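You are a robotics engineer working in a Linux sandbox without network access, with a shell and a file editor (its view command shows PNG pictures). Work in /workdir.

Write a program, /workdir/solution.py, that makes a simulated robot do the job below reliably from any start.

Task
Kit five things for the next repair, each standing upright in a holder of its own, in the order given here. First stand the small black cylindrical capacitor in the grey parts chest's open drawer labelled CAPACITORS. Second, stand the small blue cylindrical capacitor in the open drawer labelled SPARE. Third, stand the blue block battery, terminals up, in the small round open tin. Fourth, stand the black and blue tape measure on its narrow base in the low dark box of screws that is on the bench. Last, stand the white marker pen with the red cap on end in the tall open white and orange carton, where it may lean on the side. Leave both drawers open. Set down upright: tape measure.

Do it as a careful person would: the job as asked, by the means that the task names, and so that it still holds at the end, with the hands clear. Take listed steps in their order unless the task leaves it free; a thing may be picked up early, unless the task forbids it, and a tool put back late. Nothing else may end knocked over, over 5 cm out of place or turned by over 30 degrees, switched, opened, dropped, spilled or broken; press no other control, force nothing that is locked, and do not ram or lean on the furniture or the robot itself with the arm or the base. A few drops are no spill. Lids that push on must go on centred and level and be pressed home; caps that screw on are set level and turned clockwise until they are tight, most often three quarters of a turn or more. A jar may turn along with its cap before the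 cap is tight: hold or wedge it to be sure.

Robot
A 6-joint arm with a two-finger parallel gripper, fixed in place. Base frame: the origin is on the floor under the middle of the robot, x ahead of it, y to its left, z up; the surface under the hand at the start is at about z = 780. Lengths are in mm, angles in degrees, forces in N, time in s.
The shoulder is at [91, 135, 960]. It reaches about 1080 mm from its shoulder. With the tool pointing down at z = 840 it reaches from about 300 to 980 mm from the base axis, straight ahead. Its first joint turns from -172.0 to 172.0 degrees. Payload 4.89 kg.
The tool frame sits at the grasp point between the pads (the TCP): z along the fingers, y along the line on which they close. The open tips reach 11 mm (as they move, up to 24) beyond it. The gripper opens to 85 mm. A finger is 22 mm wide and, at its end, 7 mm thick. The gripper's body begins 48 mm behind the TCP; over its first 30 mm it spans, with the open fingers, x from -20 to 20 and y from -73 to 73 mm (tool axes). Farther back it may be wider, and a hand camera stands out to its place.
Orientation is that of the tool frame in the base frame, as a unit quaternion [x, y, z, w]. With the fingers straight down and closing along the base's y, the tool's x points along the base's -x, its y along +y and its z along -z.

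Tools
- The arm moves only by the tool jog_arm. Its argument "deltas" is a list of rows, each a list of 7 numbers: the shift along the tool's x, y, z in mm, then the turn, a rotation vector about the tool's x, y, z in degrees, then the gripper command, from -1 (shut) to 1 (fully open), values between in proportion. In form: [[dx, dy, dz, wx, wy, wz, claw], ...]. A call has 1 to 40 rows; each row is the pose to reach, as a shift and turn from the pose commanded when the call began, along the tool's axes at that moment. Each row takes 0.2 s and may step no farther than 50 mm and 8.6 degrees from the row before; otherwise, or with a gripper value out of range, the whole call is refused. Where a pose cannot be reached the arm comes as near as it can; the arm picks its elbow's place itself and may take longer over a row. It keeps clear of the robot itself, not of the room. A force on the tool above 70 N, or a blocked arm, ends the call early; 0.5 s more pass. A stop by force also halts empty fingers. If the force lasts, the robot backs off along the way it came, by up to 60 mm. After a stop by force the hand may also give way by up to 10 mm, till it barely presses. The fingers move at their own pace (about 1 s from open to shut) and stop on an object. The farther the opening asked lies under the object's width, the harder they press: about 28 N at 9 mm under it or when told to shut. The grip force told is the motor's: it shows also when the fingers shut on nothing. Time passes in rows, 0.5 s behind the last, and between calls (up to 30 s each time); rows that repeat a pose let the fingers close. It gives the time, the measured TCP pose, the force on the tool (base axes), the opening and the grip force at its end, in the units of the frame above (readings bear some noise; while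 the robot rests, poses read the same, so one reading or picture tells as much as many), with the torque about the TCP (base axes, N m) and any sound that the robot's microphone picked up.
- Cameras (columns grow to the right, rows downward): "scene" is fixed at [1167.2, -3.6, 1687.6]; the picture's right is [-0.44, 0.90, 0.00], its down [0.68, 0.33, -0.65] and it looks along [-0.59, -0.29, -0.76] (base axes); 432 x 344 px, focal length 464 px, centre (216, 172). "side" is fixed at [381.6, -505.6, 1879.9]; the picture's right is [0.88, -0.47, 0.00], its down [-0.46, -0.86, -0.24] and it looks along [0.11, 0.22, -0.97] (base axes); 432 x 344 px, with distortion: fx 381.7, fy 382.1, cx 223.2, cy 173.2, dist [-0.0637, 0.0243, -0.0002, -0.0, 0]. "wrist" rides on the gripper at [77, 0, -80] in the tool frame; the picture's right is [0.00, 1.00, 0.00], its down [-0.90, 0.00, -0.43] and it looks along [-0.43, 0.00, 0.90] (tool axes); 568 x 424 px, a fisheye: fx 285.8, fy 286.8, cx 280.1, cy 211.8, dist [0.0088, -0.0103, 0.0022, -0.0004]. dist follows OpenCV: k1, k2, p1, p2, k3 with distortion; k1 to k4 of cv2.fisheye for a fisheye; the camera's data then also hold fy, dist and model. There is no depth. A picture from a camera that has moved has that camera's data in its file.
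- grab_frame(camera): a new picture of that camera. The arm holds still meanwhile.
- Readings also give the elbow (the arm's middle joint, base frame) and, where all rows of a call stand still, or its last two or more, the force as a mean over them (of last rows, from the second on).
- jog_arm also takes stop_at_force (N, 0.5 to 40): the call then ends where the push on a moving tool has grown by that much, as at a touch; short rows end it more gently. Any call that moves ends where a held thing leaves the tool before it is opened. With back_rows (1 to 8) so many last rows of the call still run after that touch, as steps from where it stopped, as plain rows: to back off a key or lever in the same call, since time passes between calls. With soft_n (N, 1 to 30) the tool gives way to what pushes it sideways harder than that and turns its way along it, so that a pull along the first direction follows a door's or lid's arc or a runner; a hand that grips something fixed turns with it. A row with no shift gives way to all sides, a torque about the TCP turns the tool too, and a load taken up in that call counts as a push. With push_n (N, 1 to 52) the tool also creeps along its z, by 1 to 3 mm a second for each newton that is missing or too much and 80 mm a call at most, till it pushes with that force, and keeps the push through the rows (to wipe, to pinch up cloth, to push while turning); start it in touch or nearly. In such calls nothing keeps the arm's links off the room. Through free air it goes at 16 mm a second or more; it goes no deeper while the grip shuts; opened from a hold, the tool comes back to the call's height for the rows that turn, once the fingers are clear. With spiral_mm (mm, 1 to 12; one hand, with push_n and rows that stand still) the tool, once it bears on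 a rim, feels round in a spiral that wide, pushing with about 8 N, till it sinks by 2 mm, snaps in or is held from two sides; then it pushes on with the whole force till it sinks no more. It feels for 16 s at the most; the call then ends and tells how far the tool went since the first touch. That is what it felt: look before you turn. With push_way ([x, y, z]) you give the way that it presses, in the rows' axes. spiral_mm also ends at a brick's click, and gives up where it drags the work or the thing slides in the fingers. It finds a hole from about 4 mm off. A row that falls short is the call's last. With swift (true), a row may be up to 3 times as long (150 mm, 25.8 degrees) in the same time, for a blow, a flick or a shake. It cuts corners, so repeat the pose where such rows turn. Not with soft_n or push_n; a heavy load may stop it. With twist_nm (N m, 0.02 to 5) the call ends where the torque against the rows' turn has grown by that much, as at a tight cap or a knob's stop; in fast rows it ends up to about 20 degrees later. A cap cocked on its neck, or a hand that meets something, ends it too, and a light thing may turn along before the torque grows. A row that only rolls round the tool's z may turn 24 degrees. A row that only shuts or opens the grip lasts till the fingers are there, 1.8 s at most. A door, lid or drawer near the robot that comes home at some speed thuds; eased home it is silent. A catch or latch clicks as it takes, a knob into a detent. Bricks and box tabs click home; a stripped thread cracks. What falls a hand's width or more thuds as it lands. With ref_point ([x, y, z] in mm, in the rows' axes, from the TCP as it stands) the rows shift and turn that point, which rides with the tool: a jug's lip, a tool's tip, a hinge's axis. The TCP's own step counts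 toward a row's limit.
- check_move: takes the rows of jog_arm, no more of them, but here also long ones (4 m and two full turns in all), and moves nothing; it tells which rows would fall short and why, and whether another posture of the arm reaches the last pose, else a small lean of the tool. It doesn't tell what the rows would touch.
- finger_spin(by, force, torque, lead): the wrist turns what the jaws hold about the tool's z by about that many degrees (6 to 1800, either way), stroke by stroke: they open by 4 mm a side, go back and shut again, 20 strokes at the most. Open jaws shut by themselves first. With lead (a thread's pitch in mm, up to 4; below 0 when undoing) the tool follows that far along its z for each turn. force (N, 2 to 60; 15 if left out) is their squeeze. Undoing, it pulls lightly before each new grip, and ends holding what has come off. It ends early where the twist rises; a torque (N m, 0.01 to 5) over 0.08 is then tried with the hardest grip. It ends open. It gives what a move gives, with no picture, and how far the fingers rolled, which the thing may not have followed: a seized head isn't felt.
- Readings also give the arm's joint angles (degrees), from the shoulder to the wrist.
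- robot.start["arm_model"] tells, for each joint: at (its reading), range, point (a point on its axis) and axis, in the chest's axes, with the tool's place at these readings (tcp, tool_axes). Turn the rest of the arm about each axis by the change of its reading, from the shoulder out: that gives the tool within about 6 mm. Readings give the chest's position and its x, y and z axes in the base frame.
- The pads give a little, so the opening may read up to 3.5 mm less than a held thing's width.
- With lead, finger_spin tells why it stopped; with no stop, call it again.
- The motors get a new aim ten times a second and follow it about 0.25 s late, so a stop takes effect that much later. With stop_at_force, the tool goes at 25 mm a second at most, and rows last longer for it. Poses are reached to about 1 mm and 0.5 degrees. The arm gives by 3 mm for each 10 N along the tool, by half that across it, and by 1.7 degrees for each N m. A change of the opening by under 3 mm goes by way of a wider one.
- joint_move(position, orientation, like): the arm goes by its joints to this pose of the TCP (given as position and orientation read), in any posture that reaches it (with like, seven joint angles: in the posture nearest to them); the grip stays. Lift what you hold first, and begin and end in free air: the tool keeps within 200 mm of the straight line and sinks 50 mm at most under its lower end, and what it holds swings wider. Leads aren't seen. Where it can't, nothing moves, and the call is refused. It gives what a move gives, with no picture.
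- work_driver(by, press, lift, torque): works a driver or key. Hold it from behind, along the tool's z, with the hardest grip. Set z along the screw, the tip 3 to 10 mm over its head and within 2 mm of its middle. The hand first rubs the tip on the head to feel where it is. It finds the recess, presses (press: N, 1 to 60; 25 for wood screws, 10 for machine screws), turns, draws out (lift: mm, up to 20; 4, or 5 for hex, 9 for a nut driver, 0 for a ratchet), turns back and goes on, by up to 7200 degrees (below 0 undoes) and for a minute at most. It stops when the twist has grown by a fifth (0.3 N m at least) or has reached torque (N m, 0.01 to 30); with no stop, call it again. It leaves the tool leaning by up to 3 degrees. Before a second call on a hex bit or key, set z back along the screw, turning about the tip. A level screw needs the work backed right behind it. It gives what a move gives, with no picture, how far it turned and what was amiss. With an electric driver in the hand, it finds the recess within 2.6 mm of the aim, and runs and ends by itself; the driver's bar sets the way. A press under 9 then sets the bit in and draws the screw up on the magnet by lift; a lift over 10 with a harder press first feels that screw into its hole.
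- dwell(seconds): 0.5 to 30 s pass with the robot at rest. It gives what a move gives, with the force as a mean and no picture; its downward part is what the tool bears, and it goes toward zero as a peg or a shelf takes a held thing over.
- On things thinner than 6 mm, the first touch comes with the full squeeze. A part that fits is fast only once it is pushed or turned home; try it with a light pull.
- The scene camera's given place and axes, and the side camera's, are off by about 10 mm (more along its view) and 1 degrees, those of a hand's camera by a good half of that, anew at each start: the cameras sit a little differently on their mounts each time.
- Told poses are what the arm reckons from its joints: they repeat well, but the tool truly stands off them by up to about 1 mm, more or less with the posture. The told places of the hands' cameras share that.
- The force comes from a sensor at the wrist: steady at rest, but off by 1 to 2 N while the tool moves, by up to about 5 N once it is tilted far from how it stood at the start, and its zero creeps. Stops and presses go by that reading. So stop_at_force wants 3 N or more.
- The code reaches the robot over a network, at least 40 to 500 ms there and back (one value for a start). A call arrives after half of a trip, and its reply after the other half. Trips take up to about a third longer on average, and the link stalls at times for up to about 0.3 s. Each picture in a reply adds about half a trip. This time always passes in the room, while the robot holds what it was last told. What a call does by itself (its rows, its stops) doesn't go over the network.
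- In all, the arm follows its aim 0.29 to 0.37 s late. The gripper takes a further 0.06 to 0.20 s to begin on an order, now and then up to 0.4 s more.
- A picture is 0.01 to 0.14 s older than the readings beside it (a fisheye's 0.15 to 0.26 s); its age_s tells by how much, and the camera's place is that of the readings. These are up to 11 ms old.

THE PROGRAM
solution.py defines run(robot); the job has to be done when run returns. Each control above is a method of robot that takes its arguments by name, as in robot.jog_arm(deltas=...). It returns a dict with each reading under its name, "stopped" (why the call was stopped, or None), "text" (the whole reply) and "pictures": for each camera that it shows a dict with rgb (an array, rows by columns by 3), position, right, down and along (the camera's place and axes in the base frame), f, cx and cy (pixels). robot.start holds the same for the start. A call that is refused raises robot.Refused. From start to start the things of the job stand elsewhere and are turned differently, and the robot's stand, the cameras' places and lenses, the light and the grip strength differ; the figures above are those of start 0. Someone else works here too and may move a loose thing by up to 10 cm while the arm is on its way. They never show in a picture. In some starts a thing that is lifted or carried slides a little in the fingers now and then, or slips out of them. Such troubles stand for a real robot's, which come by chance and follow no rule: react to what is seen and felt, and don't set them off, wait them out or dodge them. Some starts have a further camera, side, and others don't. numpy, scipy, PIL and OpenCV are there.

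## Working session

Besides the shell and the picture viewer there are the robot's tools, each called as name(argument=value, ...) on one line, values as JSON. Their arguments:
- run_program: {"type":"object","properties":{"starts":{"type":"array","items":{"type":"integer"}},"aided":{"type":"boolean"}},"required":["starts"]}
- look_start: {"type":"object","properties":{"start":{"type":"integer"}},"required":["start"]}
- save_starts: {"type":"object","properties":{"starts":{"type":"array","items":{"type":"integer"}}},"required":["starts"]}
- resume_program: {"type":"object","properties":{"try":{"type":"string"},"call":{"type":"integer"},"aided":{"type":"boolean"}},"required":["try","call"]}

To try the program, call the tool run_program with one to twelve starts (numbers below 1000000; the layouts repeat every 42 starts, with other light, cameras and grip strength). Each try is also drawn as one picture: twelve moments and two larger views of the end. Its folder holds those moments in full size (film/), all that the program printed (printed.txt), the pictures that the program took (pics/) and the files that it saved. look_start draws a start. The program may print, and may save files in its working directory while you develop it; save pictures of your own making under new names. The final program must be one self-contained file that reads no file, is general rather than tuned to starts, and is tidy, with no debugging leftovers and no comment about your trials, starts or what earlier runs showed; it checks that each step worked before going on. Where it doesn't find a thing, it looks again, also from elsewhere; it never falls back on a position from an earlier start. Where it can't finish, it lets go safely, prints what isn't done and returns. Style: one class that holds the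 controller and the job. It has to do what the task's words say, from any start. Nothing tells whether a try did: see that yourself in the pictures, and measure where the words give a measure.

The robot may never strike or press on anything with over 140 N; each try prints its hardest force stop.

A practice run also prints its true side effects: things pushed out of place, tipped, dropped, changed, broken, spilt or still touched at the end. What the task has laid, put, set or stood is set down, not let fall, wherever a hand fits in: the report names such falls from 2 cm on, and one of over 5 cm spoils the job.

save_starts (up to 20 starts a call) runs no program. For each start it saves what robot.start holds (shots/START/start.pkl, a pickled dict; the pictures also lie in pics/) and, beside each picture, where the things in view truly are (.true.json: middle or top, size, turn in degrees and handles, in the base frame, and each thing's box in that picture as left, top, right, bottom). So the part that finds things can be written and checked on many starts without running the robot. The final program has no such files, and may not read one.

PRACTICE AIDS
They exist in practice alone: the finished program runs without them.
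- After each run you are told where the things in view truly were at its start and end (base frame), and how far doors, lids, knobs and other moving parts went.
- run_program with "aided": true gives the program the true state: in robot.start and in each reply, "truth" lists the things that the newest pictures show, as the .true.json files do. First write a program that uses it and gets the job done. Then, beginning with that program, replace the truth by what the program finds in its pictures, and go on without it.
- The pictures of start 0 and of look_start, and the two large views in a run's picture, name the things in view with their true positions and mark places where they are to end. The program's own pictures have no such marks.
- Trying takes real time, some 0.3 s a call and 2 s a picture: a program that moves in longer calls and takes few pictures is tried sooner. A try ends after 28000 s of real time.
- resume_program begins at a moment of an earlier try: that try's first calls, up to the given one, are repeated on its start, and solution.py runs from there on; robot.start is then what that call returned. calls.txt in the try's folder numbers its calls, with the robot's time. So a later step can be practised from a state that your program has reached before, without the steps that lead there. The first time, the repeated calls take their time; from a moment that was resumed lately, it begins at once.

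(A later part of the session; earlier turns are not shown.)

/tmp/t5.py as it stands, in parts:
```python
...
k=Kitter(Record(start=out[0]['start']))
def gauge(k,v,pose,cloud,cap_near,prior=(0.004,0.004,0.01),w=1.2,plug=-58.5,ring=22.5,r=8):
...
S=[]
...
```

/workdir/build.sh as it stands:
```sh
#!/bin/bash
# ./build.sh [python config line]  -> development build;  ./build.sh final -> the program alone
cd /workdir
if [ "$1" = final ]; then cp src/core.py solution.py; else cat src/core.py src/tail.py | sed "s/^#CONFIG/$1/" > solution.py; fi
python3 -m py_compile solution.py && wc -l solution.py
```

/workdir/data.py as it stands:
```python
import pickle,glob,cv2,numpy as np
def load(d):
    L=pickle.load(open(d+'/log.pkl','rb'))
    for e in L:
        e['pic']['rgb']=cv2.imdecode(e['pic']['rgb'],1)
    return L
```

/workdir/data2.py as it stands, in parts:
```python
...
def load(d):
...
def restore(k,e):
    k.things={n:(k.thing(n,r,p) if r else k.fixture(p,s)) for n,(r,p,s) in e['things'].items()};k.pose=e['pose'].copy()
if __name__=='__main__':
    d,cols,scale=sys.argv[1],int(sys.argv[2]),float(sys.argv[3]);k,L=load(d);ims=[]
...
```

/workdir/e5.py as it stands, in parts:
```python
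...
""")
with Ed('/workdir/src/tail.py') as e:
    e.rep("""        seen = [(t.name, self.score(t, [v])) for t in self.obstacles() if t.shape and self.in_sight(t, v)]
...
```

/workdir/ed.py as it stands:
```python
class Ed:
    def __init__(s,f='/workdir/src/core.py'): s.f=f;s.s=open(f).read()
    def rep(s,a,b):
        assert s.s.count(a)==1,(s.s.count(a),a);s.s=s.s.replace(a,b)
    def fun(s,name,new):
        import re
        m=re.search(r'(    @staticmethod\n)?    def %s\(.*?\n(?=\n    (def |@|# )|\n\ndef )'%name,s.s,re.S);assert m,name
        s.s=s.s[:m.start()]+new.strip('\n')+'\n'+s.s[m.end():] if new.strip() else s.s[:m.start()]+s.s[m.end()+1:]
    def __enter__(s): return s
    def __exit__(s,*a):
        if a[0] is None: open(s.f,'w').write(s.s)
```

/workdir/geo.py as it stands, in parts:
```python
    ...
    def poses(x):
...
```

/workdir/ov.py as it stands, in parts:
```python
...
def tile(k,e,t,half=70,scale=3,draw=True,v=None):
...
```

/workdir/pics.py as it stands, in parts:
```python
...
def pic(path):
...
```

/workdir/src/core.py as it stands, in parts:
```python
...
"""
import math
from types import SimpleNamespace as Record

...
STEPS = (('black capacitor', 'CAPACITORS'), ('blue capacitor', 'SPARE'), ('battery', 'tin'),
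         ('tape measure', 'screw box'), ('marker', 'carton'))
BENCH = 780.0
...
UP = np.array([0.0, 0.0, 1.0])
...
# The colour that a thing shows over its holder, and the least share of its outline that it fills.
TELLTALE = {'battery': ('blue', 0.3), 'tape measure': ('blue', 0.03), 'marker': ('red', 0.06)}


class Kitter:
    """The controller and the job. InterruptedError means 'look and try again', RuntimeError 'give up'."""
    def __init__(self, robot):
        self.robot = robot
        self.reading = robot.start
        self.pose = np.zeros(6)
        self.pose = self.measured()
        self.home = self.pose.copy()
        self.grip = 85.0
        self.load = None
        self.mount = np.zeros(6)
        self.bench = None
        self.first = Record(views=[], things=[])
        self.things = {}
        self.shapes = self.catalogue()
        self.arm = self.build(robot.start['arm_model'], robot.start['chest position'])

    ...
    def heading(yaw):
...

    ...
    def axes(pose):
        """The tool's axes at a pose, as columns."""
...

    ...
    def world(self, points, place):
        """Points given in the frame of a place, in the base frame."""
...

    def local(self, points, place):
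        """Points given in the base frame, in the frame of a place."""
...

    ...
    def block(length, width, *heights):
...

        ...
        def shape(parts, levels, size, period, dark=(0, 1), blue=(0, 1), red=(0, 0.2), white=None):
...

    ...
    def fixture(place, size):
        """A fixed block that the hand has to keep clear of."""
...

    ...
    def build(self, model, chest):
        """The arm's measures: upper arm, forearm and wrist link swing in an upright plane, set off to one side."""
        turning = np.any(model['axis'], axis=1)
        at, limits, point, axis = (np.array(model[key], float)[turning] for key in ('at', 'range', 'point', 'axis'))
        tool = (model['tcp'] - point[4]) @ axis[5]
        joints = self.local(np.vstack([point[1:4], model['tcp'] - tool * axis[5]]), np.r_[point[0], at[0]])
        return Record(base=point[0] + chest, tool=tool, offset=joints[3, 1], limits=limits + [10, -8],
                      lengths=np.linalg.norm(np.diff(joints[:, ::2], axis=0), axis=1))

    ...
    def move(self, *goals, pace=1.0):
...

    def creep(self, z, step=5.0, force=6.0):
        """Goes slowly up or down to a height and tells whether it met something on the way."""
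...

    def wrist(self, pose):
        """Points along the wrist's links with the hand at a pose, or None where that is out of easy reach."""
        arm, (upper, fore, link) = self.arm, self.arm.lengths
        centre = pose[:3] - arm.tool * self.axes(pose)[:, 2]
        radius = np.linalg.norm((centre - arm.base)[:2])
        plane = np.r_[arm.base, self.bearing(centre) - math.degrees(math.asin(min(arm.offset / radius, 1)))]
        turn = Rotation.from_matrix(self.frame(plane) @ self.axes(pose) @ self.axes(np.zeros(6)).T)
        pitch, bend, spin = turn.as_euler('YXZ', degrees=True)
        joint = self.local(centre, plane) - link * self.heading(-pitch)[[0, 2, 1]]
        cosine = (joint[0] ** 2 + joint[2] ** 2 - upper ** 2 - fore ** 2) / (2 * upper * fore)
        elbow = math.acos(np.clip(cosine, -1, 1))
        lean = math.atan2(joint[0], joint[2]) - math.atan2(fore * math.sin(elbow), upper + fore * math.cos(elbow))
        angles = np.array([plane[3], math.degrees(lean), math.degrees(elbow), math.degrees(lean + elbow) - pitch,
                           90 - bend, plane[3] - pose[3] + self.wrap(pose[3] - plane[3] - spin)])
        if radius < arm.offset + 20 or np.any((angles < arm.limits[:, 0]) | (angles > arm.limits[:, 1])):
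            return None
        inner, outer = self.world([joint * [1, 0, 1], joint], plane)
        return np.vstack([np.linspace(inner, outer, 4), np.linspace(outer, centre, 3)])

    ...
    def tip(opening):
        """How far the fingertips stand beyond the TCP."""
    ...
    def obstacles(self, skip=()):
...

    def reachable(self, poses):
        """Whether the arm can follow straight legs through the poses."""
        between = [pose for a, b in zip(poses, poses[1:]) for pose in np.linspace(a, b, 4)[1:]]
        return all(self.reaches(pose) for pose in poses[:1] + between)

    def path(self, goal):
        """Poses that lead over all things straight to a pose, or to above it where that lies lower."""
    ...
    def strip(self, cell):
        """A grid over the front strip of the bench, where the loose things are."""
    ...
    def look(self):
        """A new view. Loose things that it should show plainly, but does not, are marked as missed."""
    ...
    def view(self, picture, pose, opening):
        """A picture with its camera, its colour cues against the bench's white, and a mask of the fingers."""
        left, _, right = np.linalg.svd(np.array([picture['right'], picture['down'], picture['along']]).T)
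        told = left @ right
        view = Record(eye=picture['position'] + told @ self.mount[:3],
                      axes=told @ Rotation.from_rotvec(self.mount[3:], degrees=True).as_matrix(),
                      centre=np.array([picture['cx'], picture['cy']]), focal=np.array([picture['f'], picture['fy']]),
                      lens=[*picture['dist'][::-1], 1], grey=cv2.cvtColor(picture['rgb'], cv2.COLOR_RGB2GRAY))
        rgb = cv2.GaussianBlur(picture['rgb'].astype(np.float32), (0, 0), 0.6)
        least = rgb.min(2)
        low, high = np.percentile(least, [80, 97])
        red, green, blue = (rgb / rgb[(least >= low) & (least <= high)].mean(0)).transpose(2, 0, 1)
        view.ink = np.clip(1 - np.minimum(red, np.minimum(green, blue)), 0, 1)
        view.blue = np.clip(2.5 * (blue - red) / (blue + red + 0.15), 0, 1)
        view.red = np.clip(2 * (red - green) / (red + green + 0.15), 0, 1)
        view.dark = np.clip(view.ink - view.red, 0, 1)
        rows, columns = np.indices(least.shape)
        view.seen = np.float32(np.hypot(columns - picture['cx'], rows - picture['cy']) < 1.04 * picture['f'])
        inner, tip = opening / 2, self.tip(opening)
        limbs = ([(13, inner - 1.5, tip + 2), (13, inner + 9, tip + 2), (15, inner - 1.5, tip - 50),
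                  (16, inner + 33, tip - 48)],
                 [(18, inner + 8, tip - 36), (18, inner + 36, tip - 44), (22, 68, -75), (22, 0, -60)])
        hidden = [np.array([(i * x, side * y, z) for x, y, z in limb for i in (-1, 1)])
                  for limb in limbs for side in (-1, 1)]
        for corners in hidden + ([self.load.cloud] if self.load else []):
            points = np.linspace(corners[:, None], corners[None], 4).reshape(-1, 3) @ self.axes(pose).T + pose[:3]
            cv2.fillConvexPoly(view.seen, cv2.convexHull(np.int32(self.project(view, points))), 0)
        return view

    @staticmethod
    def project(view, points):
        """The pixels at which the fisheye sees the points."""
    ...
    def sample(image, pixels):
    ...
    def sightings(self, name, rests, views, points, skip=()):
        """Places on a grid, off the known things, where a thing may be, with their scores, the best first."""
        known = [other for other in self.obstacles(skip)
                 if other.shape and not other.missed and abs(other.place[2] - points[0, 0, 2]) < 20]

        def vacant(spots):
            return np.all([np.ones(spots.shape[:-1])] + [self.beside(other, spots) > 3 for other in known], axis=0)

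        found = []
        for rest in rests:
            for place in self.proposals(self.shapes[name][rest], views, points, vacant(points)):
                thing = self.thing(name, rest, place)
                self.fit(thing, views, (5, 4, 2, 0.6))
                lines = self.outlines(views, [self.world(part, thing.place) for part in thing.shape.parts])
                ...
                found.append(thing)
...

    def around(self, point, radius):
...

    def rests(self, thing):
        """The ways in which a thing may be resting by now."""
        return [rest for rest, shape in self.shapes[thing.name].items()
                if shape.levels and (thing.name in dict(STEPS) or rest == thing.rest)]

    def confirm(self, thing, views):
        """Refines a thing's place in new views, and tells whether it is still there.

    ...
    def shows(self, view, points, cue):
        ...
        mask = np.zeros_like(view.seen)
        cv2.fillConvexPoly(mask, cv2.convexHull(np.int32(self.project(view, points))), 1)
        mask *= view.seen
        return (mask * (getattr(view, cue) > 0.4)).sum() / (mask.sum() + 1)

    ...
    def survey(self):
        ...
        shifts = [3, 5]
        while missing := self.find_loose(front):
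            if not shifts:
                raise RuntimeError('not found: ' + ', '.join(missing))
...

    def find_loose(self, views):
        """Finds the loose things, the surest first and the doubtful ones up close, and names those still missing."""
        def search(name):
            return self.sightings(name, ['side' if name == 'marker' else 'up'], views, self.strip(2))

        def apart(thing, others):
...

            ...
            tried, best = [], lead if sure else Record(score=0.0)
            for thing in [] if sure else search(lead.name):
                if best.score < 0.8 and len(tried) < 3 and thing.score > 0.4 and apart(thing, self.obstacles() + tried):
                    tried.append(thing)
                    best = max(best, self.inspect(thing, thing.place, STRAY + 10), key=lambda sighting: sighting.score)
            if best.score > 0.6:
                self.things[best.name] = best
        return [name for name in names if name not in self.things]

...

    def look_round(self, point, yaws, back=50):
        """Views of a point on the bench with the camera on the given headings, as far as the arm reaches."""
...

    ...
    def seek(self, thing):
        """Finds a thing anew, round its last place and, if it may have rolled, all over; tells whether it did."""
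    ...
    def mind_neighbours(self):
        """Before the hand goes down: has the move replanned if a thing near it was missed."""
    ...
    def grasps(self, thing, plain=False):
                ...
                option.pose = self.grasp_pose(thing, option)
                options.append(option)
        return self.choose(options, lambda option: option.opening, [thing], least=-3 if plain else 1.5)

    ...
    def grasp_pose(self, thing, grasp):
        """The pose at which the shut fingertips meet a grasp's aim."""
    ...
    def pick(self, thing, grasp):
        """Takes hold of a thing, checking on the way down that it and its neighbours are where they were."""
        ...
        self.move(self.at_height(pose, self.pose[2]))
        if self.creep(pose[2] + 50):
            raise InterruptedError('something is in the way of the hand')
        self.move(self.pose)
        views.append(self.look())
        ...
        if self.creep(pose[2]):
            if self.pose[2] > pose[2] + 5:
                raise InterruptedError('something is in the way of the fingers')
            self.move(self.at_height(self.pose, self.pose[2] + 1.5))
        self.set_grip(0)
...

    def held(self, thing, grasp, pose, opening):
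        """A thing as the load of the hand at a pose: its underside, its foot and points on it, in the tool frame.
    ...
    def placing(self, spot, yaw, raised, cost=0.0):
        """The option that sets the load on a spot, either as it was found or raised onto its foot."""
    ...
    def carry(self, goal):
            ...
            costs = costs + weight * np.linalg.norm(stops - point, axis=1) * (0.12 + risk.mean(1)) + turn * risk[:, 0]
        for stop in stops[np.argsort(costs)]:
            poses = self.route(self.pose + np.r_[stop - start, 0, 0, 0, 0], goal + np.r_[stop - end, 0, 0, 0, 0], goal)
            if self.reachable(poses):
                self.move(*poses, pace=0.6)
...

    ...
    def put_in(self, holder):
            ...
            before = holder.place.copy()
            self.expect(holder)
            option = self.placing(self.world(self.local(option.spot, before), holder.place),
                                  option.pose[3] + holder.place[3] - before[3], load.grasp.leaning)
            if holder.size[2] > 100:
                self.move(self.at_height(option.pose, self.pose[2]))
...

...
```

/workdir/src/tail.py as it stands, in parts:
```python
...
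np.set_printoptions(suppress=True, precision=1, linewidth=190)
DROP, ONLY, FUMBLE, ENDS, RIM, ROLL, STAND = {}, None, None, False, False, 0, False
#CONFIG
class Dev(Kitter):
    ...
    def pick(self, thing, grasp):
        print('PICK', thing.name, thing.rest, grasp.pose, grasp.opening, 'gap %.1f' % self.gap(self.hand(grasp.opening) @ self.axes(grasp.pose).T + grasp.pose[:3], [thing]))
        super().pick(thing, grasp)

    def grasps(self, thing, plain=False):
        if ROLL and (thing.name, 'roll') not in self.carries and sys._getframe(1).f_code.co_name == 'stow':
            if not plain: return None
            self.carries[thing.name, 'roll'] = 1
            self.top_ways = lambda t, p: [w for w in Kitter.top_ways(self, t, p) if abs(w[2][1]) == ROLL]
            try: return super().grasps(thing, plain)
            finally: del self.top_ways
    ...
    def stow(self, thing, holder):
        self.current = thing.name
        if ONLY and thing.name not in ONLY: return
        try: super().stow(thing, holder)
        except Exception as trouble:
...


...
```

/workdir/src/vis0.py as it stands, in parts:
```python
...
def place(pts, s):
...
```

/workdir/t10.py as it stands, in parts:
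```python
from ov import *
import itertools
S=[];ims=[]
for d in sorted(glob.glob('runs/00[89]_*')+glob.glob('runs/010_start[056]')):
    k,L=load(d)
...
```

```bash
cd /workdir && cat > /tmp/e2.py <<'E'
from ed import Ed
with Ed() as e:
    # A: what known things hide is not counted
    e.rep('''            points = np.linspace(corners[:, None], corners[None], 4).reshape(-1, 3) @ self.axes(pose).T + pose[:3]
            cv2.fillConvexPoly(view.seen, cv2.convexHull(np.int32(self.project(view, points))), 0)
        return view
''','''            self.paint(view.seen, view, corners @ self.axes(pose).T + pose[:3], 0)
        return view

    def paint(self, mask, view, corners, value):
        """Fills the silhouette of a convex part in a mask."""
        points = np.linspace(corners[:, None], corners[None], 4).reshape(-1, 3)
        cv2.fillConvexPoly(mask, cv2.convexHull(np.int32(self.project(view, points))), value)

    def screened(self, view, things):
        """A view in which what the things cover counts as unseen."""
        seen = view.seen.copy()
        for thing in things:
            self.paint(seen, view, self.world(self.block(*thing.size[:2], 0, thing.size[2]), thing.place), 0)
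        return Record(**{**vars(view), 'seen': seen})
''')
    e.rep('''        cv2.fillConvexPoly(mask, cv2.convexHull(np.int32(self.project(view, points))), 1)
''','''        self.paint(mask, view, points, 1)
''')
    e.rep('''        found = []
        for rest in rests:
''','''        found, views = [], [self.screened(view, known) for view in views]
        for rest in rests:
''')
    e.fun('rests','''
    def rests(self, thing):
        """The ways in which a thing may be resting by now. Only what the hand takes can fall over."""
        if thing.name in dict(STEPS) and self.first.views:
            return [rest for rest, shape in self.shapes[thing.name].items() if shape.levels]
        return [thing.rest]
''')
    e.rep('''        while missing := self.find_loose(front):
''','''        while missing := self.find_loose(front, 0.6 + 0.07 * len(shifts)):
''')
    e.rep('''    def find_loose(self, views):
''','''    def find_loose(self, views, least):
''')
    e.rep("best.score < 0.8 and len(tried) < 3 and","best.score < 0.8 and len(tried) < 5 and")
    e.rep('''            if best.score > 0.6:
                self.things[best.name] = best''','''            if best.score > least:
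                self.things[best.name] = best''')
    # B: no second go at a blocked grasp
    e.rep('''        self.things = {}
''','''        self.things = {}
        self.blocked = []
''')
    e.rep('''                options.append(option)
''','''                if all(np.linalg.norm(option.pose - pose) > 25 for pose in self.blocked):
                    options.append(option)
''')
    e.rep('''        if self.creep(pose[2] + 50):
''','''        if self.creep(pose[2] + 50):
            self.blocked.append(pose)
''')
    e.rep('''            if self.pose[2] > pose[2] + 5:
''','''            if self.pose[2] > pose[2] + 5:
                self.blocked.append(pose)
''')
    # C: nearer the joints' limits if need be
    e.rep("limits=limits + [10, -8],","limits=limits,")
    e.rep('''    def wrist(self, pose):
        """Points along the wrist's links with the hand at a pose, or None where that is out of easy reach."""''','''    def wrist(self, pose, spare=10):
        """Points along the wrist's links with the hand at a pose, or None where a joint has too little to spare."""''')
    e.rep('''        if radius < arm.offset + 20 or np.any((angles < arm.limits[:, 0]) | (angles > arm.limits[:, 1])):
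''','''        low, high = arm.limits.T
        if radius < arm.offset + 2 * spare or np.any((angles < low + spare) | (angles > high - 0.8 * spare)):
''')
    e.fun('reaches','''
    def reaches(self, pose, spare=10):
        return self.wrist(pose, spare) is not None
''')
    e.rep('def reachable(self, poses):','def reachable(self, poses, spare=10):')
    e.rep('all(self.reaches(pose) for pose in poses[:1] + between)','all(self.reaches(pose, spare) for pose in poses[:1] + between)')
    e.rep('''        for stop in stops[np.argsort(costs)]:
''','''        for spare, stop in itertools.product((10, 2) if self.reaches(self.pose) else (2,), stops[np.argsort(costs)]):
''')
    e.rep('if self.reachable(poses):','if self.reachable(poses, spare):')
    e.rep('import math\n','import itertools\nimport math\n')
    # D: the marker's swing
    e.rep('''            self.expect(holder)
            option = self.placing(self.world(self.local(option.spot, before), holder.place),
                                  option.pose[3] + holder.place[3] - before[3], load.grasp.leaning)
''','''            view = self.expect(holder)
            option = self.placing(self.world(self.local(option.spot, before), holder.place),
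                                  option.pose[3] + holder.place[3] - before[3], load.grasp.leaning)
            if load.grasp.leaning:
                upright = option.pose - [0, 0, 0, 0, self.swing(view), 0]
                upright[:3] += (self.axes(option.pose) - self.axes(upright))[:, 2] * self.tip(load.width)
                option.pose = upright
''')
    e.fun('expect','''
    def swing(self, view):
        """The angle by which the hanging marker has swung ahead in the fingers, as the edges of its red parts show."""
        grip, ahead = self.load.grasp.aim[0], self.heading(self.pose[3])
        swings, slides = np.mgrid[-8:26, -6:26].reshape(2, -1, 1, 1)
        marks = np.ravel([edge + way * np.array([2.6, 1.3, -1.3, -2.6]) for edge, way in RED_EDGES])[:, None]
        cos, sin = np.cos(np.radians(swings)), np.sin(np.radians(swings))
        points = (self.pose[:3] + self.axes(self.pose)[:, 2] * self.tip(self.load.width) - 8 * (cos * ahead + sin * UP)
                  + (np.sign(grip) * (grip - marks) + slides) * (sin * ahead - cos * UP))
        match = self.sample(view.red, self.project(view, points)) @ np.tile([0.5, 0.5, -0.5, -0.5], len(RED_EDGES))
        best = np.argmax(match - 0.02 * (np.abs(swings) + np.abs(slides)).ravel())
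        return swings.flat[best] * (match[best] > 1.2)

    def expect(self, holder):
        """A view that shows a loose holder and its neighbours still in place; if they are not, they are found anew."""
        self.move(self.pose)
        view = self.look()
        if not self.confirm(holder, [view]):
            holder.missed = True
            self.creep(self.pose[2] + 40, force=20)
            self.seek(holder)
            raise InterruptedError(f'the {holder.name} is not where it was')
        self.mind_neighbours()
        return view
''')
    e.rep('''('marker': ('red', 0.06)}'''[1:]+'\n',''''marker': ('red', 0.06)}
# Where along the marker, from its middle toward its cap, the red begins (1) and ends (-1).
RED_EDGES = ((-67, 1), (-61, -1), (21, 1), (66, -1))
''')
E
PYTHONPATH=/workdir python3 /tmp/e2.py && awk 'length>120' src/core.py; cat > /tmp/t9.py <<'E'
import sys; sys.path.insert(0,'/tmp')
from t5 import *
S[:]=[(o,v) for o,v in S if o['e']['pose'][2]>1050]
E=[]
for o,v in S:
    e=o['e'];pose=e['pose'];k.pose=pose;h=k.heading(pose[3])
    mid=pose[:3]+k.axes(pose)@e['cloud'].mean(0)
    r=[]
    for g in(49,-49):
        k.load=Record(width=e['opening'],grasp=Record(aim=[g,0,0]));r.append(k.swing(v))
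    cap=max((gauge(k,v,pose,e['cloud'],c)+(c,) for c in (True,False)),key=lambda r:r[2])[4]
    true=(o['tilt']-90)
    E.append((r[0 if cap else 1],abs(true)*np.sign(o['off'][0]),o['off'][0],o['tilt'],cap))
E=np.array(E,float);print(len(E));print(E[np.argsort(E[:,1])].T.round(0))
print(np.percentile(E[:,0]-E[:,1],[0,5,50,95,100]))
k2,L=load('runs/037_start203');p,pose=pic('runs/036_start203/pics/179_wrist.png');v=k2.view(p,pose,17)
k2.pose=pose;k2.load=Record(width=17,grasp=Record(aim=[49,0,0]));print(k2.swing(v))
E
python3 /tmp/t9.py
```

```text
101
[[ 0. -1.  0.  0.  1.  3.  1.  1.  1. -2.  0.  0.  1.  0.  0.  1.  0.  0.  0.  0.  1.  1.  0.  0.  0.  0.  0.  0.  0.  0.  0.  0.  1.  0.  0.  1.  1.  1.  0.  0.  1.  0.  0.  1.  1.  0.
   0.  1.  0.  1.  1.  0.  1.  1.  2.  0.  0.  1.  1.  0. -1.  0.  1.  0.  1.  0.  1.  1.  0.  0.  0.  0.  1.  0.  1.  0.  1.  1. -1.  1.  2.  0.  3.  2.  3.  0.  3.  3.  4.  3.  4.  4.
   4.  4.  4.  4.  5.  5.  4.  5. 11.]
 [-1. -1. -1. -1. -1. -1. -1. -1. -0. -0. -0.  0.  0. -0.  0. -0.  0.  0. -0.  0. -0.  0. -0.  0. -0. -0.  0.  0.  0. -0. -0.  0.  0.  0.  0.  0. -0.  0.  0.  0.  0. -0. -0.  0.  0. -0.
  -0.  0.  0.  0. -0.  0.  0.  0.  0.  0. -0.  0. -0.  0. -0.  0. -0.  0.  0.  0.  0.  0. -0. -0. -0. -0.  0.  0.  0.  0.  0.  1.  1.  1.  1.  1.  1.  2.  2.  2.  2.  2.  2.  2.  2.  2.
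   2.  3.  3.  3.  4.  4.  4.  5.  6.]
 [-1. -0. -0. -2. -0. -0. -0. -0. -0. -0. -1.  0.  0. -0.  1. -0.  0.  0. -1.  0. -1.  0. -1.  0. -0. -0.  0.  0.  0. -0. -0.  1.  1.  0.  1.  1. -0.  1.  2.  0.  2. -0. -0.  1.  0. -0.
  -2.  2.  0.  2. -0.  1.  0.  0.  0.  0. -1.  0. -0.  0. -0.  0. -0.  1.  1.  0.  0.  1. -0. -0. -1. -0.  1.  0.  0.  1.  1.  1.  0.  1.  2.  2.  3.  3.  3.  1.  2.  2.  1.  2.  3.  2.
   4.  4.  4.  2.  5.  5.  4.  5. 12.]
 [89. 89. 89. 91. 89. 91. 91. 89. 90. 90. 90. 90. 90. 90. 90. 90. 90. 90. 90. 90. 90. 90. 90. 90. 90. 90. 90. 90. 90. 90. 90. 90. 90. 90. 90. 90. 90. 90. 90. 90. 90. 90. 90. 90. 90. 90.
  90. 90. 90. 90. 90. 90. 90. 90. 90. 90. 90. 90. 90. 90. 90. 90. 90. 90. 90. 90. 90. 90. 90. 90. 90. 90. 90. 90. 90. 90. 90. 91. 89. 89. 91. 89. 91. 92. 92. 88. 92. 92. 88. 92. 92. 92.
  92. 93. 93. 93. 94. 94. 94. 95. 96.]
 [ 1.  0.  0.  0.  1.  0.  1.  1.  0.  1.  1.  0.  1.  1.  0.  0.  1.  1.  1.  0.  1.  1.  0.  1.  1.  0.  1.  0.  1.  0.  1.  1.  0.  0.  1.  0.  0.  0.  1.  0.  1.  1.  1.  0.  0.  0.
   1.  1.  0.  0.  1.  1.  1.  0.  0.  1.  0.  1.  1.  0.  0.  1.  0.  0.  1.  1.  1.  0.  0.  1.  1.  0.  1.  1.  0.  1.  1.  1.  1.  0.  0.  1.  1.  1.  1.  1.  0.  1.  0.  0.  0.  0.
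   0.  0.  1.  1.  1.  0.  1.  0.  1.]]
[-2.  0.  0.  2.  5.]
7
```

```bash
cd /workdir && cat > /tmp/s2.py <<'E'
import sys; sys.path.insert(0,'/workdir')
from data2 import *
import multiprocessing as mp,time
cv2.setNumThreads(1)
def job(d):
    try:k,L=load(d)
    except Exception as e: return []
    if not k.bench or not L or 'current' not in L[-1]: return []
    out=[];i=14;k.first=Record(views=[0],things=[])
    while i<len(L)-2:
        T=L[i:i+3]
        if not(all(e['tag'].endswith('look_round') for e in T) and not L[i-1]['tag'].endswith('look_round') and T[0]['current']): i+=1;continue
        e=T[2];i+=3;restore(k,e);name=e['current']
        if name not in k.things:
            name=dict(STEPS)[name]
            if np.random.default_rng(i).random()<.6: continue
        if name not in e['true'] or name not in k.things: continue
        c=np.array(e['true'][name]['centre']);t=k.things[name]
        if np.linalg.norm(c[:2]-t.place[:2])>150 or c[2]>860 or c[2]<780: continue
        V=[view(k,x) for x in T];row=[];G=k.around(np.r_[t.place[:2],BENCH],170 if name in dict(STEPS) else 115)
        for new in (0,1):
            if not new: k.screened=lambda v,t:v
            f=k.sightings(name,k.rests(t),V,G,[t])
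            if not new: del k.screened
            ok=[x for x in f if np.linalg.norm(x.place[:2]-c[:2])<9];bad=[x for x in f if np.linalg.norm(x.place[:2]-c[:2])>25]
            row+=[ok[0].score if ok else 0,bad[0].score if bad else 0,np.linalg.norm(ok[0].place[:2]-c[:2]) if ok else 9,k.rests(t).index(ok[0].rest) if ok else -1]
        out.append((d,i-3,name,row))
    return out
if __name__=='__main__':
    ds=[d[:-9] for d in sorted(glob.glob('runs/0[23]*/log2.pkl'))]
    print(len(ds))
    R=sum(mp.Pool(2).map(job,ds,1),[])
    pickle.dump(R,open('/tmp/s2.pkl','wb'))
    for name in sorted({r[2] for r in R}):
        A=np.array([r[3] for r in R if r[2]==name]);D=[r[:2] for r in R if r[2]==name]
        print(name,len(A),'rest differs',(A[:,3]!=A[:,7]).sum())
        for o in(0,4): print('  true',np.percentile(A[:,o],[0,5,25,50]),'false',np.percentile(A[:,o+1],[50,75,95,100]),'margin',np.sort(A[:,o]-A[:,o+1])[:6],'err',np.percentile(A[:,o+2],[50,95,100]))
        for i in np.argsort(A[:,4]-A[:,5]-A[:,0]+A[:,1])[:2]: print('    ',D[i],A[i])
E
time timeout 570 python3 /tmp/s2.py
```

```text
87
battery 33 rest differs 1
  true [0.01 0.89 0.95 0.97] false [0.19 0.26 0.35 0.43] margin [0.01 0.54 0.58 0.6  0.61 0.63] err [1.29 3.14 7.8 ]
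  true [0.02 0.89 0.95 0.97] false [0.19 0.26 0.35 0.43] margin [0.02 0.54 0.58 0.6  0.61 0.65] err [1.29 3.14 7.22]
     ('runs/021_start104', 48) [0.96 0.18 1.37 2.   0.96 0.21 1.32 2.  ]
     ('runs/020_start70', 22) [0.98 0.   0.4  0.   0.98 0.02 0.4  0.  ]
black capacitor 36 rest differs 0
  true [0.55 0.9  0.99 1.  ] false [0.61 0.67 0.73 0.85] margin [-0.09  0.15  0.22  0.26  0.26  0.27] err [4.07 6.42 8.85]
  true [0.55 0.9  0.99 1.  ] false [0.61 0.67 0.73 0.85] margin [-0.09  0.15  0.22  0.27  0.27  0.27] err [4.07 6.53 8.85]
     ('runs/027_start156', 15) [0.99 0.44 1.29 0.   0.99 0.59 1.58 0.  ]
     ('runs/024_start144', 29) [1.   0.59 1.59 0.   1.   0.73 1.59 0.  ]
blue capacitor 22 rest differs 0
  true [0.81 0.82 0.98 0.99] false [0.43 0.5  0.64 0.75] margin [0.25 0.35 0.35 0.39 0.4  0.42] err [1.76 6.26 6.57]
  true [0.81 0.82 0.98 0.99] false [0.44 0.48 0.64 0.75] margin [0.25 0.35 0.35 0.35 0.4  0.42] err [1.76 6.26 6.57]
     ('runs/024_start143', 24) [1.   0.33 3.88 1.   1.   0.4  3.88 1.  ]
     ('runs/021_start106', 27) [0.81 0.41 0.76 0.   0.81 0.46 0.76 0.  ]
carton 26 rest differs 0
  true [0.7  0.74 0.84 0.85] false [0.55 0.59 0.64 0.65] margin [0.07 0.22 0.23 0.24 0.25 0.25] err [2.13 3.39 3.68]
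  true [0.7  0.74 0.84 0.88] false [0.55 0.58 0.64 0.65] margin [0.07 0.23 0.24 0.25 0.25 0.25] err [2.06 2.83 4.36]
     ('runs/023_start138', 43) [0.89 0.45 1.99 0.   0.88 0.47 1.8  0.  ]
     ('runs/027_start169', 39) [0.88 0.62 1.9  0.   0.88 0.62 1.9  0.  ]
marker 71 rest differs 1
  true [0.   0.   0.86 0.88] false [0.4  0.5  0.62 0.75] margin [-0.22 -0.21 -0.21 -0.18 -0.17  0.  ] err [1.36 9.   9.  ]
  true [0.   0.   0.86 0.89] false [0.4  0.53 0.93 1.  ] margin [-0.23 -0.22 -0.21 -0.21 -0.21 -0.17] err [1.36 9.   9.  ]
     ('runs/032_start40', 16) [0.89 0.38 1.06 0.   0.89 0.93 1.06 0.  ]
     ('runs/021_start102', 138) [0.76 0.5  1.05 0.   0.79 1.   1.05 0.  ]
screw box 14 rest differs 0
  true [0.86 0.87 0.9  0.91] false [0.53 0.55 0.58 0.58] margin [0.32 0.36 0.37 0.37 0.38 0.38] err [1.43 2.49 2.56]
  true [0.86 0.87 0.9  0.91] false [0.53 0.55 0.6  0.66] margin [0.29 0.35 0.36 0.36 0.37 0.38] err [1.17 2.47 2.56]
     ('runs/020_start70', 34) [0.9  0.58 1.6  0.   0.94 0.66 1.11 0.  ]
     ('runs/020_start38', 48) [0.91 0.53 1.87 0.   0.9  0.55 1.23 0.  ]
tape measure 35 rest differs 0
  true [0.  0.4 0.6 0.8] false [0.4  0.45 0.5  0.51] margin [-0.51 -0.38  0.06  0.12  0.15  0.16] err [1.24 4.74 9.  ]
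  true [0.   0.46 0.7  0.84] false [0.38 0.41 0.55 0.58] margin [-0.38 -0.34  0.2   0.21  0.25  0.26] err [1.35 4.76 9.  ]
     ('runs/021_start101', 66) [0.91 0.22 0.4  0.   0.91 0.28 0.4  0.  ]
     ('runs/021_start102', 124) [0.88 0.4  1.11 0.   0.86 0.41 1.95 0.  ]
tin 16 rest differs 0
  true [0.89 0.91 0.93 0.97] false [0.32 0.46 0.56 0.57] margin [0.35 0.38 0.45 0.45 0.47 0.61] err [0.67 1.96 1.97]
  true [0.89 0.91 0.93 0.97] false [0.32 0.46 0.56 0.57] margin [0.35 0.38 0.45 0.45 0.47 0.61] err [0.68 1.96 1.97]
     ('runs/027_start164', 47) [0.97 0.31 0.66 0.   0.97 0.31 0.76 0.  ]
     ('runs/020_start64', 28) [0.93 0.55 1.09 0.   0.93 0.55 1.09 0.  ]
real	3m55.514s
user	7m1.738s
sys	0m3.029s
```

```bash
cd /workdir && cat > /tmp/e3.py <<'E'
from ed import Ed
with Ed() as e:
    e.rep('''        found, views = [], [self.screened(view, known) for view in views]
''','''        found = []
''')
    e.fun('screened','''
    def screened(self, view):
        """A view in which what the known loose things cover counts as unseen."""
        seen = view.seen.copy()
        for thing in self.obstacles():
            if thing.shape:
                self.paint(seen, view, self.world(self.block(*thing.size[:2], 0, thing.size[2]), thing.place), 0)
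        return Record(**{**vars(view), 'seen': seen})
''')
    e.rep('''        def search(name):
            return self.sightings(name, ['side' if name == 'marker' else 'up'], views, self.strip(2))
''','''        def search(name, views=views):
            return self.sightings(name, ['side' if name == 'marker' else 'up'], views, self.strip(2))
''')
    e.rep("for thing in [] if sure else search(lead.name):","for thing in [] if sure else search(lead.name, list(map(self.screened, views))):")
E
PYTHONPATH=/workdir python3 /tmp/e3.py && awk 'length>120' src/core.py
python3 - <<'E'
import re
s=open('/workdir/src/tail.py').read()
s=s.replace("DROP, ONLY, FUMBLE, ENDS, RIM, ROLL, STAND = {}, None, None, False, False, 0, False","DROP, ONLY, FUMBLE, ENDS, RIM, ROLL, STAND, SWING = {}, None, None, False, False, 0, False, 0")
s=s.replace("""        super().pick(thing, grasp)
""","""        super().pick(thing, grasp)
        if SWING and thing.name == 'marker' and grasp.leaning:
            grasp.lean[0] += SWING
            self.load = self.held(thing, grasp, self.grasp_pose(thing, grasp), self.load.width)

    def swing(self, view):
        s = super().swing(view); print('  SWING', s, self.true.get('marker')); return s
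""")
s=s.replace("""        if ONLY and thing.name not in ONLY: return
""","""        if ONLY and thing.name not in ONLY: self.things['left', thing.name] = self.fixture(thing.place, thing.size); return
""")
open('/workdir/src/tail.py','w').write(s)
E
./build.sh "SWING, ONLY = 12, ['marker']"; sed -n '/def find_loose/,/return \[name/p' src/core.py
```

```text
1435 solution.py
    def find_loose(self, views, least):
        """Finds the loose things, the surest first and the doubtful ones up close, and names those still missing."""
        def search(name, views=views):
            return self.sightings(name, ['side' if name == 'marker' else 'up'], views, self.strip(2))

        def apart(thing, others):
            return all(self.beside(other, thing.place[:3]) > 3 and self.beside(thing, other.place[:3]) > 3
                       for other in others if other.shape)

        names = [name for step in STEPS for name in step if name not in self.things]
        for lead in sorted((lead for name in names for lead in search(name)[:1]), key=lambda lead: -lead.score):
            sure = lead.score > 0.85 and apart(lead, self.obstacles())
            tried, best = [], lead if sure else Record(score=0.0)
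            for thing in [] if sure else search(lead.name, list(map(self.screened, views))):
                if best.score < 0.8 and len(tried) < 5 and thing.score > 0.4 and apart(thing, self.obstacles() + tried):
                    tried.append(thing)
                    best = max(best, self.inspect(thing, thing.place, STRAY + 10), key=lambda sighting: sighting.score)
            if best.score > least:
                self.things[best.name] = best
        return [name for name in names if name not in self.things]
```

run_program(starts=[197,203,155,161], aided=true)

```text
start 197: the program ran to its end; ended at 183 s after 84 calls; force stops 0; side effects: none; picture: runs/038_start197/film.png
truly, at the start (base frame, mm): capacitor middle [612.0, -188.0, 798.0], turned 108.0 degrees; capacitors drawer top [693.0, -608.0, 900.0], turned -135.0 degrees; capacitor middle [409.0, -423.0, 798.0], turned -168.0 degrees; spare drawer top [559.0, -743.0, 900.0], turned -135.0 degrees; block battery middle [403.0, -335.0, 804.0], turned 63.0 degrees; small tin middle [299.0, -494.0, 799.0], turned -163.0 degrees; tape measure middle [581.0, -221.0, 813.0], turned 131.0 degrees; box of wood screws middle [457.0, -484.0, 806.0], turned -134.0 degrees; marker pen middle [766.0, 126.0, 789.0], turned 167.0 degrees; light bulb box middle [704.0, -182.0, 839.0], turned -106.0 degrees; wooden stand middle [1811.0, 591.0, 415.0], turned -76.0 degrees
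truly, at the end (base frame, mm): capacitor middle [612.0, -188.0, 798.0], turned 108.0 degrees; capacitors drawer top [693.0, -608.0, 900.0], turned -135.0 degrees; capacitor middle [409.0, -423.0, 798.0], turned -168.0 degrees; spare drawer top [559.0, -743.0, 900.0], turned -135.0 degrees; block battery middle [403.0, -335.0, 804.0], turned 63.0 degrees; small tin middle [299.0, -494.0, 799.0], turned -163.0 degrees; tape measure middle [581.0, -221.0, 813.0], turned 131.0 degrees; box of wood screws middle [457.0, -484.0, 806.0], turned -134.0 degrees; marker pen middle [703.0, -183.0, 850.0], turned -14.0 degrees; light bulb box middle [704.0, -182.0, 839.0], turned -107.0 degrees; wooden stand middle [1811.0, 591.0, 415.0], turned -76.0 degrees
truly, parts that move: air heat knob turns from 0 (shut) to 270 (open) degrees: 0 at the start, 0 to 0 on the way, 0 at the end; air flow knob turns from 0 (shut) to 270 (open) degrees: 135 at the start, 135 to 135 on the way, 135 at the end; iron heat knob turns from 0 (shut) to 270 (open) degrees: 0 at the start, 0 to 0 on the way, 0 at the end; alcohol spray bottle trigger turns from 0 (shut) to 20 (open) degrees: -0 at the start, -0 to -0 on the way, -0 at the end; capacitors drawer slides from 0 (shut) to 105 (open) mm: 105 at the start, 105 to 105 on the way, 105 at the end; spare drawer slides from 0 (shut) to 105 (open) mm: 105 at the start, 105 to 105 on the way, 105 at the end; cells drawer slides from 0 (shut) to 105 (open) mm: 0 at the start, 0 to 0 on the way, 0 at the end; resistors drawer slides from 0 (shut) to 105 (open) mm: 0 at the start, 0 to 0 on the way, 0 at the end






























































































































































































































































































































































































































































































































































































































































































































































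



































































































































































































































































































































































































































































































































































































































































































































































































































































































































































































































































































































































































































































































































































































































































































































































































































































































































































































































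.

start 203: the program ran to its end; ended at 208 s after 95 calls; force stops 0; side effects: none; picture: runs/038_start203/film.png
truly, at the start (base frame, mm): capacitor middle [242.0, -348.0, 798.0], turned 13.0 degrees; capacitors drawer top [729.0, -573.0, 900.0], turned -135.0 degrees; capacitor middle [374.0, -490.0, 798.0], turned -72.0 degrees; spare drawer top [594.0, -707.0, 900.0], turned -135.0 degrees; block battery middle [651.0, -123.0, 804.0], turned -58.0 degrees; small tin middle [395.0, -342.0, 799.0], turned -160.0 degrees; tape measure middle [556.0, -63.0, 813.0], turned -76.0 degrees; box of wood screws middle [581.0, -300.0, 806.0], turned 22.0 degrees; marker pen middle [853.0, -29.0, 789.0], turned 137.0 degrees; light bulb box middle [624.0, 6.0, 839.0], turned -132.0 degrees; wooden stand middle [1846.0, 626.0, 415.0], turned -76.0 degrees; mobile phone middle [612.0, -506.0, 784.0], turned 150.0 degrees
truly, at the end (base frame, mm): capacitor middle [242.0, -348.0, 798.0], turned 13.0 degrees; capacitors drawer top [729.0, -573.0, 900.0], turned -135.0 degrees; capacitor middle [374.0, -490.0, 798.0], turned -72.0 degrees; spare drawer top [594.0, -707.0, 900.0], turned -135.0 degrees; block battery middle [651.0, -123.0, 804.0], turned -58.0 degrees; small tin middle [395.0, -342.0, 799.0], turned -160.0 degrees; tape measure middle [556.0, -63.0, 813.0], turned -76.0 degrees; box of wood screws middle [581.0, -300.0, 806.0], turned 22.0 degrees; marker pen middle [621.0, 5.0, 850.0], turned 47.0 degrees; light bulb box middle [624.0, 6.0, 839.0], turned -132.0 degrees; wooden stand middle [1846.0, 626.0, 415.0], turned -76.0 degrees; mobile phone middle [612.0, -506.0, 784.0], turned 150.0 degrees
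truly, parts that move: air heat knob turns from 0 (shut) to 270 (open) degrees: 0 at the start, 0 to 0 on the way, 0 at the end; air flow knob turns from 0 (shut) to 270 (open) degrees: 135 at the start, 135 to 135 on the way, 135 at the end; iron heat knob turns from 0 (shut) to 270 (open) degrees: 0 at the start, 0 to 0 on the way, 0 at the end; air switch turns from -12 (shut) to 12 (open) degrees: -12 at the start, -12 to -12 on the way, -12 at the end; alcohol spray bottle trigger turns from 0 (shut) to 20 (open) degrees: -0 at the start, -0 to -0 on the way, -0 at the end; right bench drawer slides from 0 (shut) to 300 (open) mm: 0 at the start, 0 to 0 on the way, 0 at the end; capacitors drawer slides from 0 (shut) to 105 (open) mm: 105 at the start, 105 to 105 on the way, 105 at the end; spare drawer slides from 0 (shut) to 105 (open) mm: 105 at the start, 105 to 105 on the way, 105 at the end












































































































































































































































































































































































































































































































































































































































































































































































































































































































































































































































































































































































































































































































































































































































































































































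





















































































































































































































































































































































































































































































































































































































































































































































































































































































































































































































































.

start 155: the program ran to its end; ended at 329 s after 126 calls; force stops 0; side effects: none; picture: runs/038_start155/film.png
truly, at the start (base frame, mm): capacitor middle [612.0, -188.0, 798.0], turned 108.0 degrees; capacitors drawer top [693.0, -608.0, 900.0], turned -135.0 degrees; capacitor middle [409.0, -423.0, 798.0], turned -168.0 degrees; spare drawer top [559.0, -743.0, 900.0], turned -135.0 degrees; block battery middle [403.0, -335.0, 804.0], turned 63.0 degrees; small tin middle [299.0, -494.0, 799.0], turned -163.0 degrees; tape measure middle [581.0, -221.0, 813.0], turned 131.0 degrees; box of wood screws middle [457.0, -484.0, 806.0], turned -134.0 degrees; marker pen middle [766.0, 126.0, 789.0], turned 167.0 degrees; light bulb box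 middle [704.0, -182.0, 839.0], turned -106.0 degrees; wooden stand middle [1811.0, 591.0, 415.0], turned -76.0 degrees; air gun hose middle [828.0, -271.0, 811.0]; tin lid middle [849.0, 0.0, 785.0], turned -135.0 degrees
truly, at the end (base frame, mm): capacitor middle [612.0, -188.0, 798.0], turned 108.0 degrees; capacitors drawer top [693.0, -608.0, 900.0], turned -135.0 degrees; capacitor middle [409.0, -423.0, 798.0], turned -168.0 degrees; spare drawer top [559.0, -743.0, 900.0], turned -135.0 degrees; block battery middle [403.0, -335.0, 804.0], turned 63.0 degrees; small tin middle [299.0, -494.0, 799.0], turned -163.0 degrees; tape measure middle [581.0, -221.0, 813.0], turned 131.0 degrees; box of wood screws middle [457.0, -484.0, 806.0], turned -134.0 degrees; marker pen middle [704.0, -182.0, 850.0], turned 98.0 degrees; light bulb box middle [704.0, -182.0, 839.0], turned -106.0 degrees; wooden stand middle [1811.0, 591.0, 415.0], turned -76.0 degrees; air gun hose middle [828.0, -271.0, 811.0]; tin lid middle [849.0, 0.0, 785.0], turned -135.0 degrees
truly, parts that move: air heat knob turns from 0 (shut) to 270 (open) degrees: 0 at the start, 0 to 0 on the way, 0 at the end; air flow knob turns from 0 (shut) to 270 (open) degrees: 135 at the start, 135 to 135 on the way, 135 at the end; iron heat knob turns from 0 (shut) to 270 (open) degrees: 0 at the start, 0 to 0 on the way, 0 at the end; alcohol spray bottle trigger turns from 0 (shut) to 20 (open) degrees: -0 at the start, -0 to -0 on the way, -0 at the end; right bench drawer slides from 0 (shut) to 300 (open) mm: 0 at the start, 0 to 0 on the way, 0 at the end; capacitors drawer slides from 0 (shut) to 105 (open) mm: 105 at the start, 105 to 105 on the way, 105 at the end; spare drawer slides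 from 0 (shut) to 105 (open) mm: 105 at the start, 105 to 105 on the way, 105 at the end; cells drawer slides from 0 (shut) to 105 (open) mm: 0 at the start, 0 to 0 on the way, 0 at the end


































































































































































































































































































































































































































































































































































































































































































































































































































































































































































































































































































































































































































































































































































































































































































































































































































































































































































































































































































































































































































































































































































































































































































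































































































































































































































































































.

start 161: the program ran to its end; ended at 207 s after 95 calls; force stops 0; side effects: none; picture: runs/038_start161/film.png
truly, at the start (base frame, mm): capacitor middle [242.0, -348.0, 798.0], turned 13.0 degrees; capacitors drawer top [729.0, -572.0, 900.0], turned -135.0 degrees; capacitor middle [374.0, -490.0, 798.0], turned -72.0 degrees; spare drawer top [594.0, -707.0, 900.0], turned -135.0 degrees; block battery middle [651.0, -123.0, 804.0], turned -58.0 degrees; small tin middle [395.0, -341.0, 799.0], turned -160.0 degrees; tape measure middle [556.0, -63.0, 813.0], turned -76.0 degrees; box of wood screws middle [581.0, -300.0, 806.0], turned 23.0 degrees; marker pen middle [853.0, -29.0, 789.0], turned 137.0 degrees; light bulb box middle [624.0, 6.0, 839.0], turned -132.0 degrees; wooden stand middle [1846.0, 626.0, 415.0], turned -76.0 degrees
truly, at the end (base frame, mm): capacitor middle [242.0, -348.0, 798.0], turned 13.0 degrees; capacitors drawer top [729.0, -572.0, 900.0], turned -135.0 degrees; capacitor middle [374.0, -490.0, 798.0], turned -72.0 degrees; spare drawer top [594.0, -707.0, 900.0], turned -135.0 degrees; block battery middle [651.0, -123.0, 804.0], turned -58.0 degrees; small tin middle [395.0, -341.0, 799.0], turned -160.0 degrees; tape measure middle [556.0, -63.0, 813.0], turned -76.0 degrees; box of wood screws middle [581.0, -300.0, 806.0], turned 23.0 degrees; marker pen middle [624.0, 10.0, 850.0], turned 0.0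 degrees; light bulb box middle [624.0, 6.0, 839.0], turned -132.0 degrees; wooden stand middle [1846.0, 626.0, 415.0], turned -76.0 degrees
truly, parts that move: air heat knob turns from 0 (shut) to 270 (open) degrees: 0 at the start, 0 to 0 on the way, 0 at the end; air flow knob turns from 0 (shut) to 270 (open) degrees: 135 at the start, 135 to 135 on the way, 135 at the end; air switch turns from -12 (shut) to 12 (open) degrees: -12 at the start, -12 to -12 on the way, -12 at the end; iron heat knob turns from 0 (shut) to 270 (open) degrees: 0 at the start, 0 to 0 on the way, 0 at the end; alcohol spray bottle trigger turns from 0 (shut) to 20 (open) degrees: -0 at the start, -0 to -0 on the way, -0 at the end; right bench drawer slides from 0 (shut) to 300 (open) mm: 0 at the start, 0 to 0 on the way, 0 at the end; capacitors drawer slides from 0 (shut) to 105 (open) mm: 105 at the start, 105 to 105 on the way, 105 at the end; spare drawer slides from 0 (shut) to 105 (open) mm: 105 at the start, 105 to 105 on the way, 105 at the end































































































































































































































































































































































































































































































































































































































































































































































































































































































































































































































































































































































































































































































































































































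


































































































































































































































































































































































































































































































































































































































































































































































































































































































































































































































































































































































































.
```

```bash
cd /workdir && for d in runs/038_*; do echo == $d; grep -E "SWING|Trying|Stopped|AFTER|LOWER|THING black|BEST black|SEE black" $d/printed.txt | cut -c1-220; done
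```

```text
== runs/038_start155
  SEE black capacitor 10 up [ 613. -187.  -46.] 0.66 | up [ 471. -431.  -46.] 0.59 | up [ 405. -501.  -46.] 0.58
  SEE black capacitor 10 up [ 613. -187.  -46.] 0.97 | up [ 855. -183.  -46.] 0.66 | up [ 872. -184.  -46.] 0.63
  SEE black capacitor 3 up [ 612. -187.  -45.] 0.77 | up [ 615. -181.  -45.] 0.41 | up [ 682. -215.  -45.] 0.39
  BEST black capacitor up [ 612. -187.  -45.] 0.77 old 0.00
  SEE black capacitor 3 up [ 955. -211.  -45.] 0.53 | up [ 943. -207.  -45.] 0.53 | up [ 966. -215.  -45.] 0.52
  BEST black capacitor up [ 955. -211.  -45.] 0.53 old 0.00
  SEE black capacitor 3 up [ 944. -208.  -45.] 0.53 | up [ 963. -214.  -45.] 0.51 | up [ 969. -216.  -45.] 0.51
  BEST black capacitor up [ 944. -208.  -45.] 0.53 old 0.00
  SEE black capacitor 3 up [ 553. -528.  -46.] 0.48 | up [ 587. -471.  -46.] 0.47 | up [ 582. -479.  -46.] 0.47
  BEST black capacitor up [ 553. -528.  -46.] 0.48 old 0.00
  SEE black capacitor 3 up [ 954. -211.  -45.] 0.60 | up [ 943. -208.  -45.] 0.54 | up [ 934. -205.  -45.] 0.51
  BEST black capacitor up [ 954. -211.  -45.] 0.60 old 0.00
THING black capacitor [ 612.4 -186.9  780.   -45.5] 0.77 ERR [0.4 1.1] 0.0 tilt 0
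Trying again: the marker slipped out of the fingers.
LOWER marker [855.1 157.1 807.1 -30.    0.    0. ]
AFTER [('marker', [855.0, 158.0, 789.0], 18), ('carton', [704.0, -182.0, 839.0], 0)]
  SWING 12 {'name': 'marker pen', 'centre': [708.0, -174.0, 1002.0], 'size': [135.0, 20.0, 18.0], 'yaw': -109.0, 'tilt': 101, 'foot_top_z': [934.0, 1071.0]}
LOWER marker [ 696.9 -198.1  916.2   73.5   45.     0. ]
AFTER [('marker', [704.0, -182.0, 850.0], 90), ('carton', [704.0, -182.0, 839.0], 0)]
== runs/038_start161
  SEE black capacitor 10 up [ 241. -348.  -46.] 0.93 | up [ 615. -258.  -46.] 0.71 | up [ 528. -293.  -46.] 0.62
THING black capacitor [ 241.4 -348.2  780.   -45.5] 0.93 ERR [-0.6 -0.2] 0.0 tilt 0
LOWER marker [850.3 143.5 807.2 -30.    0.    0. ]
AFTER [('marker', [850.0, 146.0, 789.0], 0), ('carton', [624.0, 6.0, 839.0], 0)]
Trying again: the marker slipped out of the fingers.
  SWING 17 {'name': 'marker pen', 'centre': [634.0, 18.0, 999.0], 'size': [135.0, 20.0, 18.0], 'yaw': -130.0, 'tilt': 99, 'foot_top_z': [930.0, 1067.0]}
LOWER marker [613.2  -3.5 917.7  49.4  40.    0. ]
AFTER [('marker', [624.0, 10.0, 850.0], 90), ('carton', [624.0, 6.0, 839.0], 0)]
== runs/038_start197
  SEE black capacitor 10 up [ 873. -186.  -46.] 0.72 | up [ 471. -432.  -46.] 0.67 | up [ 612. -188.  -46.] 0.66
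  SEE black capacitor 10 up [ 613. -189.  -46.] 0.95 | up [ 883. -188.  -46.] 0.79 | up [ 872. -185.  -46.] 0.77
  SEE black capacitor 3 up [ 613. -188.  -46.] 0.85 | up [ 682. -219.  -46.] 0.37 | up [ 593. -261.  -46.] 0.35
  BEST black capacitor up [ 613. -188.  -46.] 0.85 old 0.00
THING black capacitor [ 613.3 -188.1  780.   -46. ] 0.85 ERR [ 1.3 -0.1] 0.0 tilt 0
LOWER marker [846.6 123.5 807.5 -30.    0.    0. ]
AFTER [('marker', [847.0, 125.0, 789.0], 0), ('carton', [704.0, -182.0, 839.0], 0)]
  SWING 13 {'name': 'marker pen', 'centre': [714.0, -187.0, 1000.0], 'size': [135.0, 20.0, 18.0], 'yaw': 162.0, 'tilt': 102, 'foot_top_z': [933.0, 1068.0]}
LOWER marker [ 687.2 -176.5  916.5  -18.6   44.     0. ]
AFTER [('marker', [703.0, -183.0, 850.0], 90), ('carton', [704.0, -182.0, 839.0], 0)]
== runs/038_start203
  SEE black capacitor 10 up [ 242. -349.  -45.] 0.89 | up [ 769. -300.  -45.] 0.79 | up [ 616. -258.  -45.] 0.71
THING black capacitor [ 242.3 -348.7  780.   -45.5] 0.89 ERR [ 0.3 -0.7] 0.0 tilt 0
LOWER marker [851.8 135.1 807.2 -30.    0.    0. ]
AFTER [('marker', [851.0, 137.0, 789.0], 0), ('carton', [624.0, 6.0, 839.0], 0)]
Trying again: the marker slipped out of the fingers.
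  SWING 14 {'name': 'marker pen', 'centre': [632.0, 16.0, 1001.0], 'size': [135.0, 20.0, 18.0], 'yaw': -133.0, 'tilt': 103, 'foot_top_z': [933.0, 1069.0]}
LOWER marker [612.   -4.5 918.7  47.8  36.    0. ]
AFTER [('marker', [621.0, 5.0, 850.0], 90), ('carton', [624.0, 6.0, 839.0], 0)]
```

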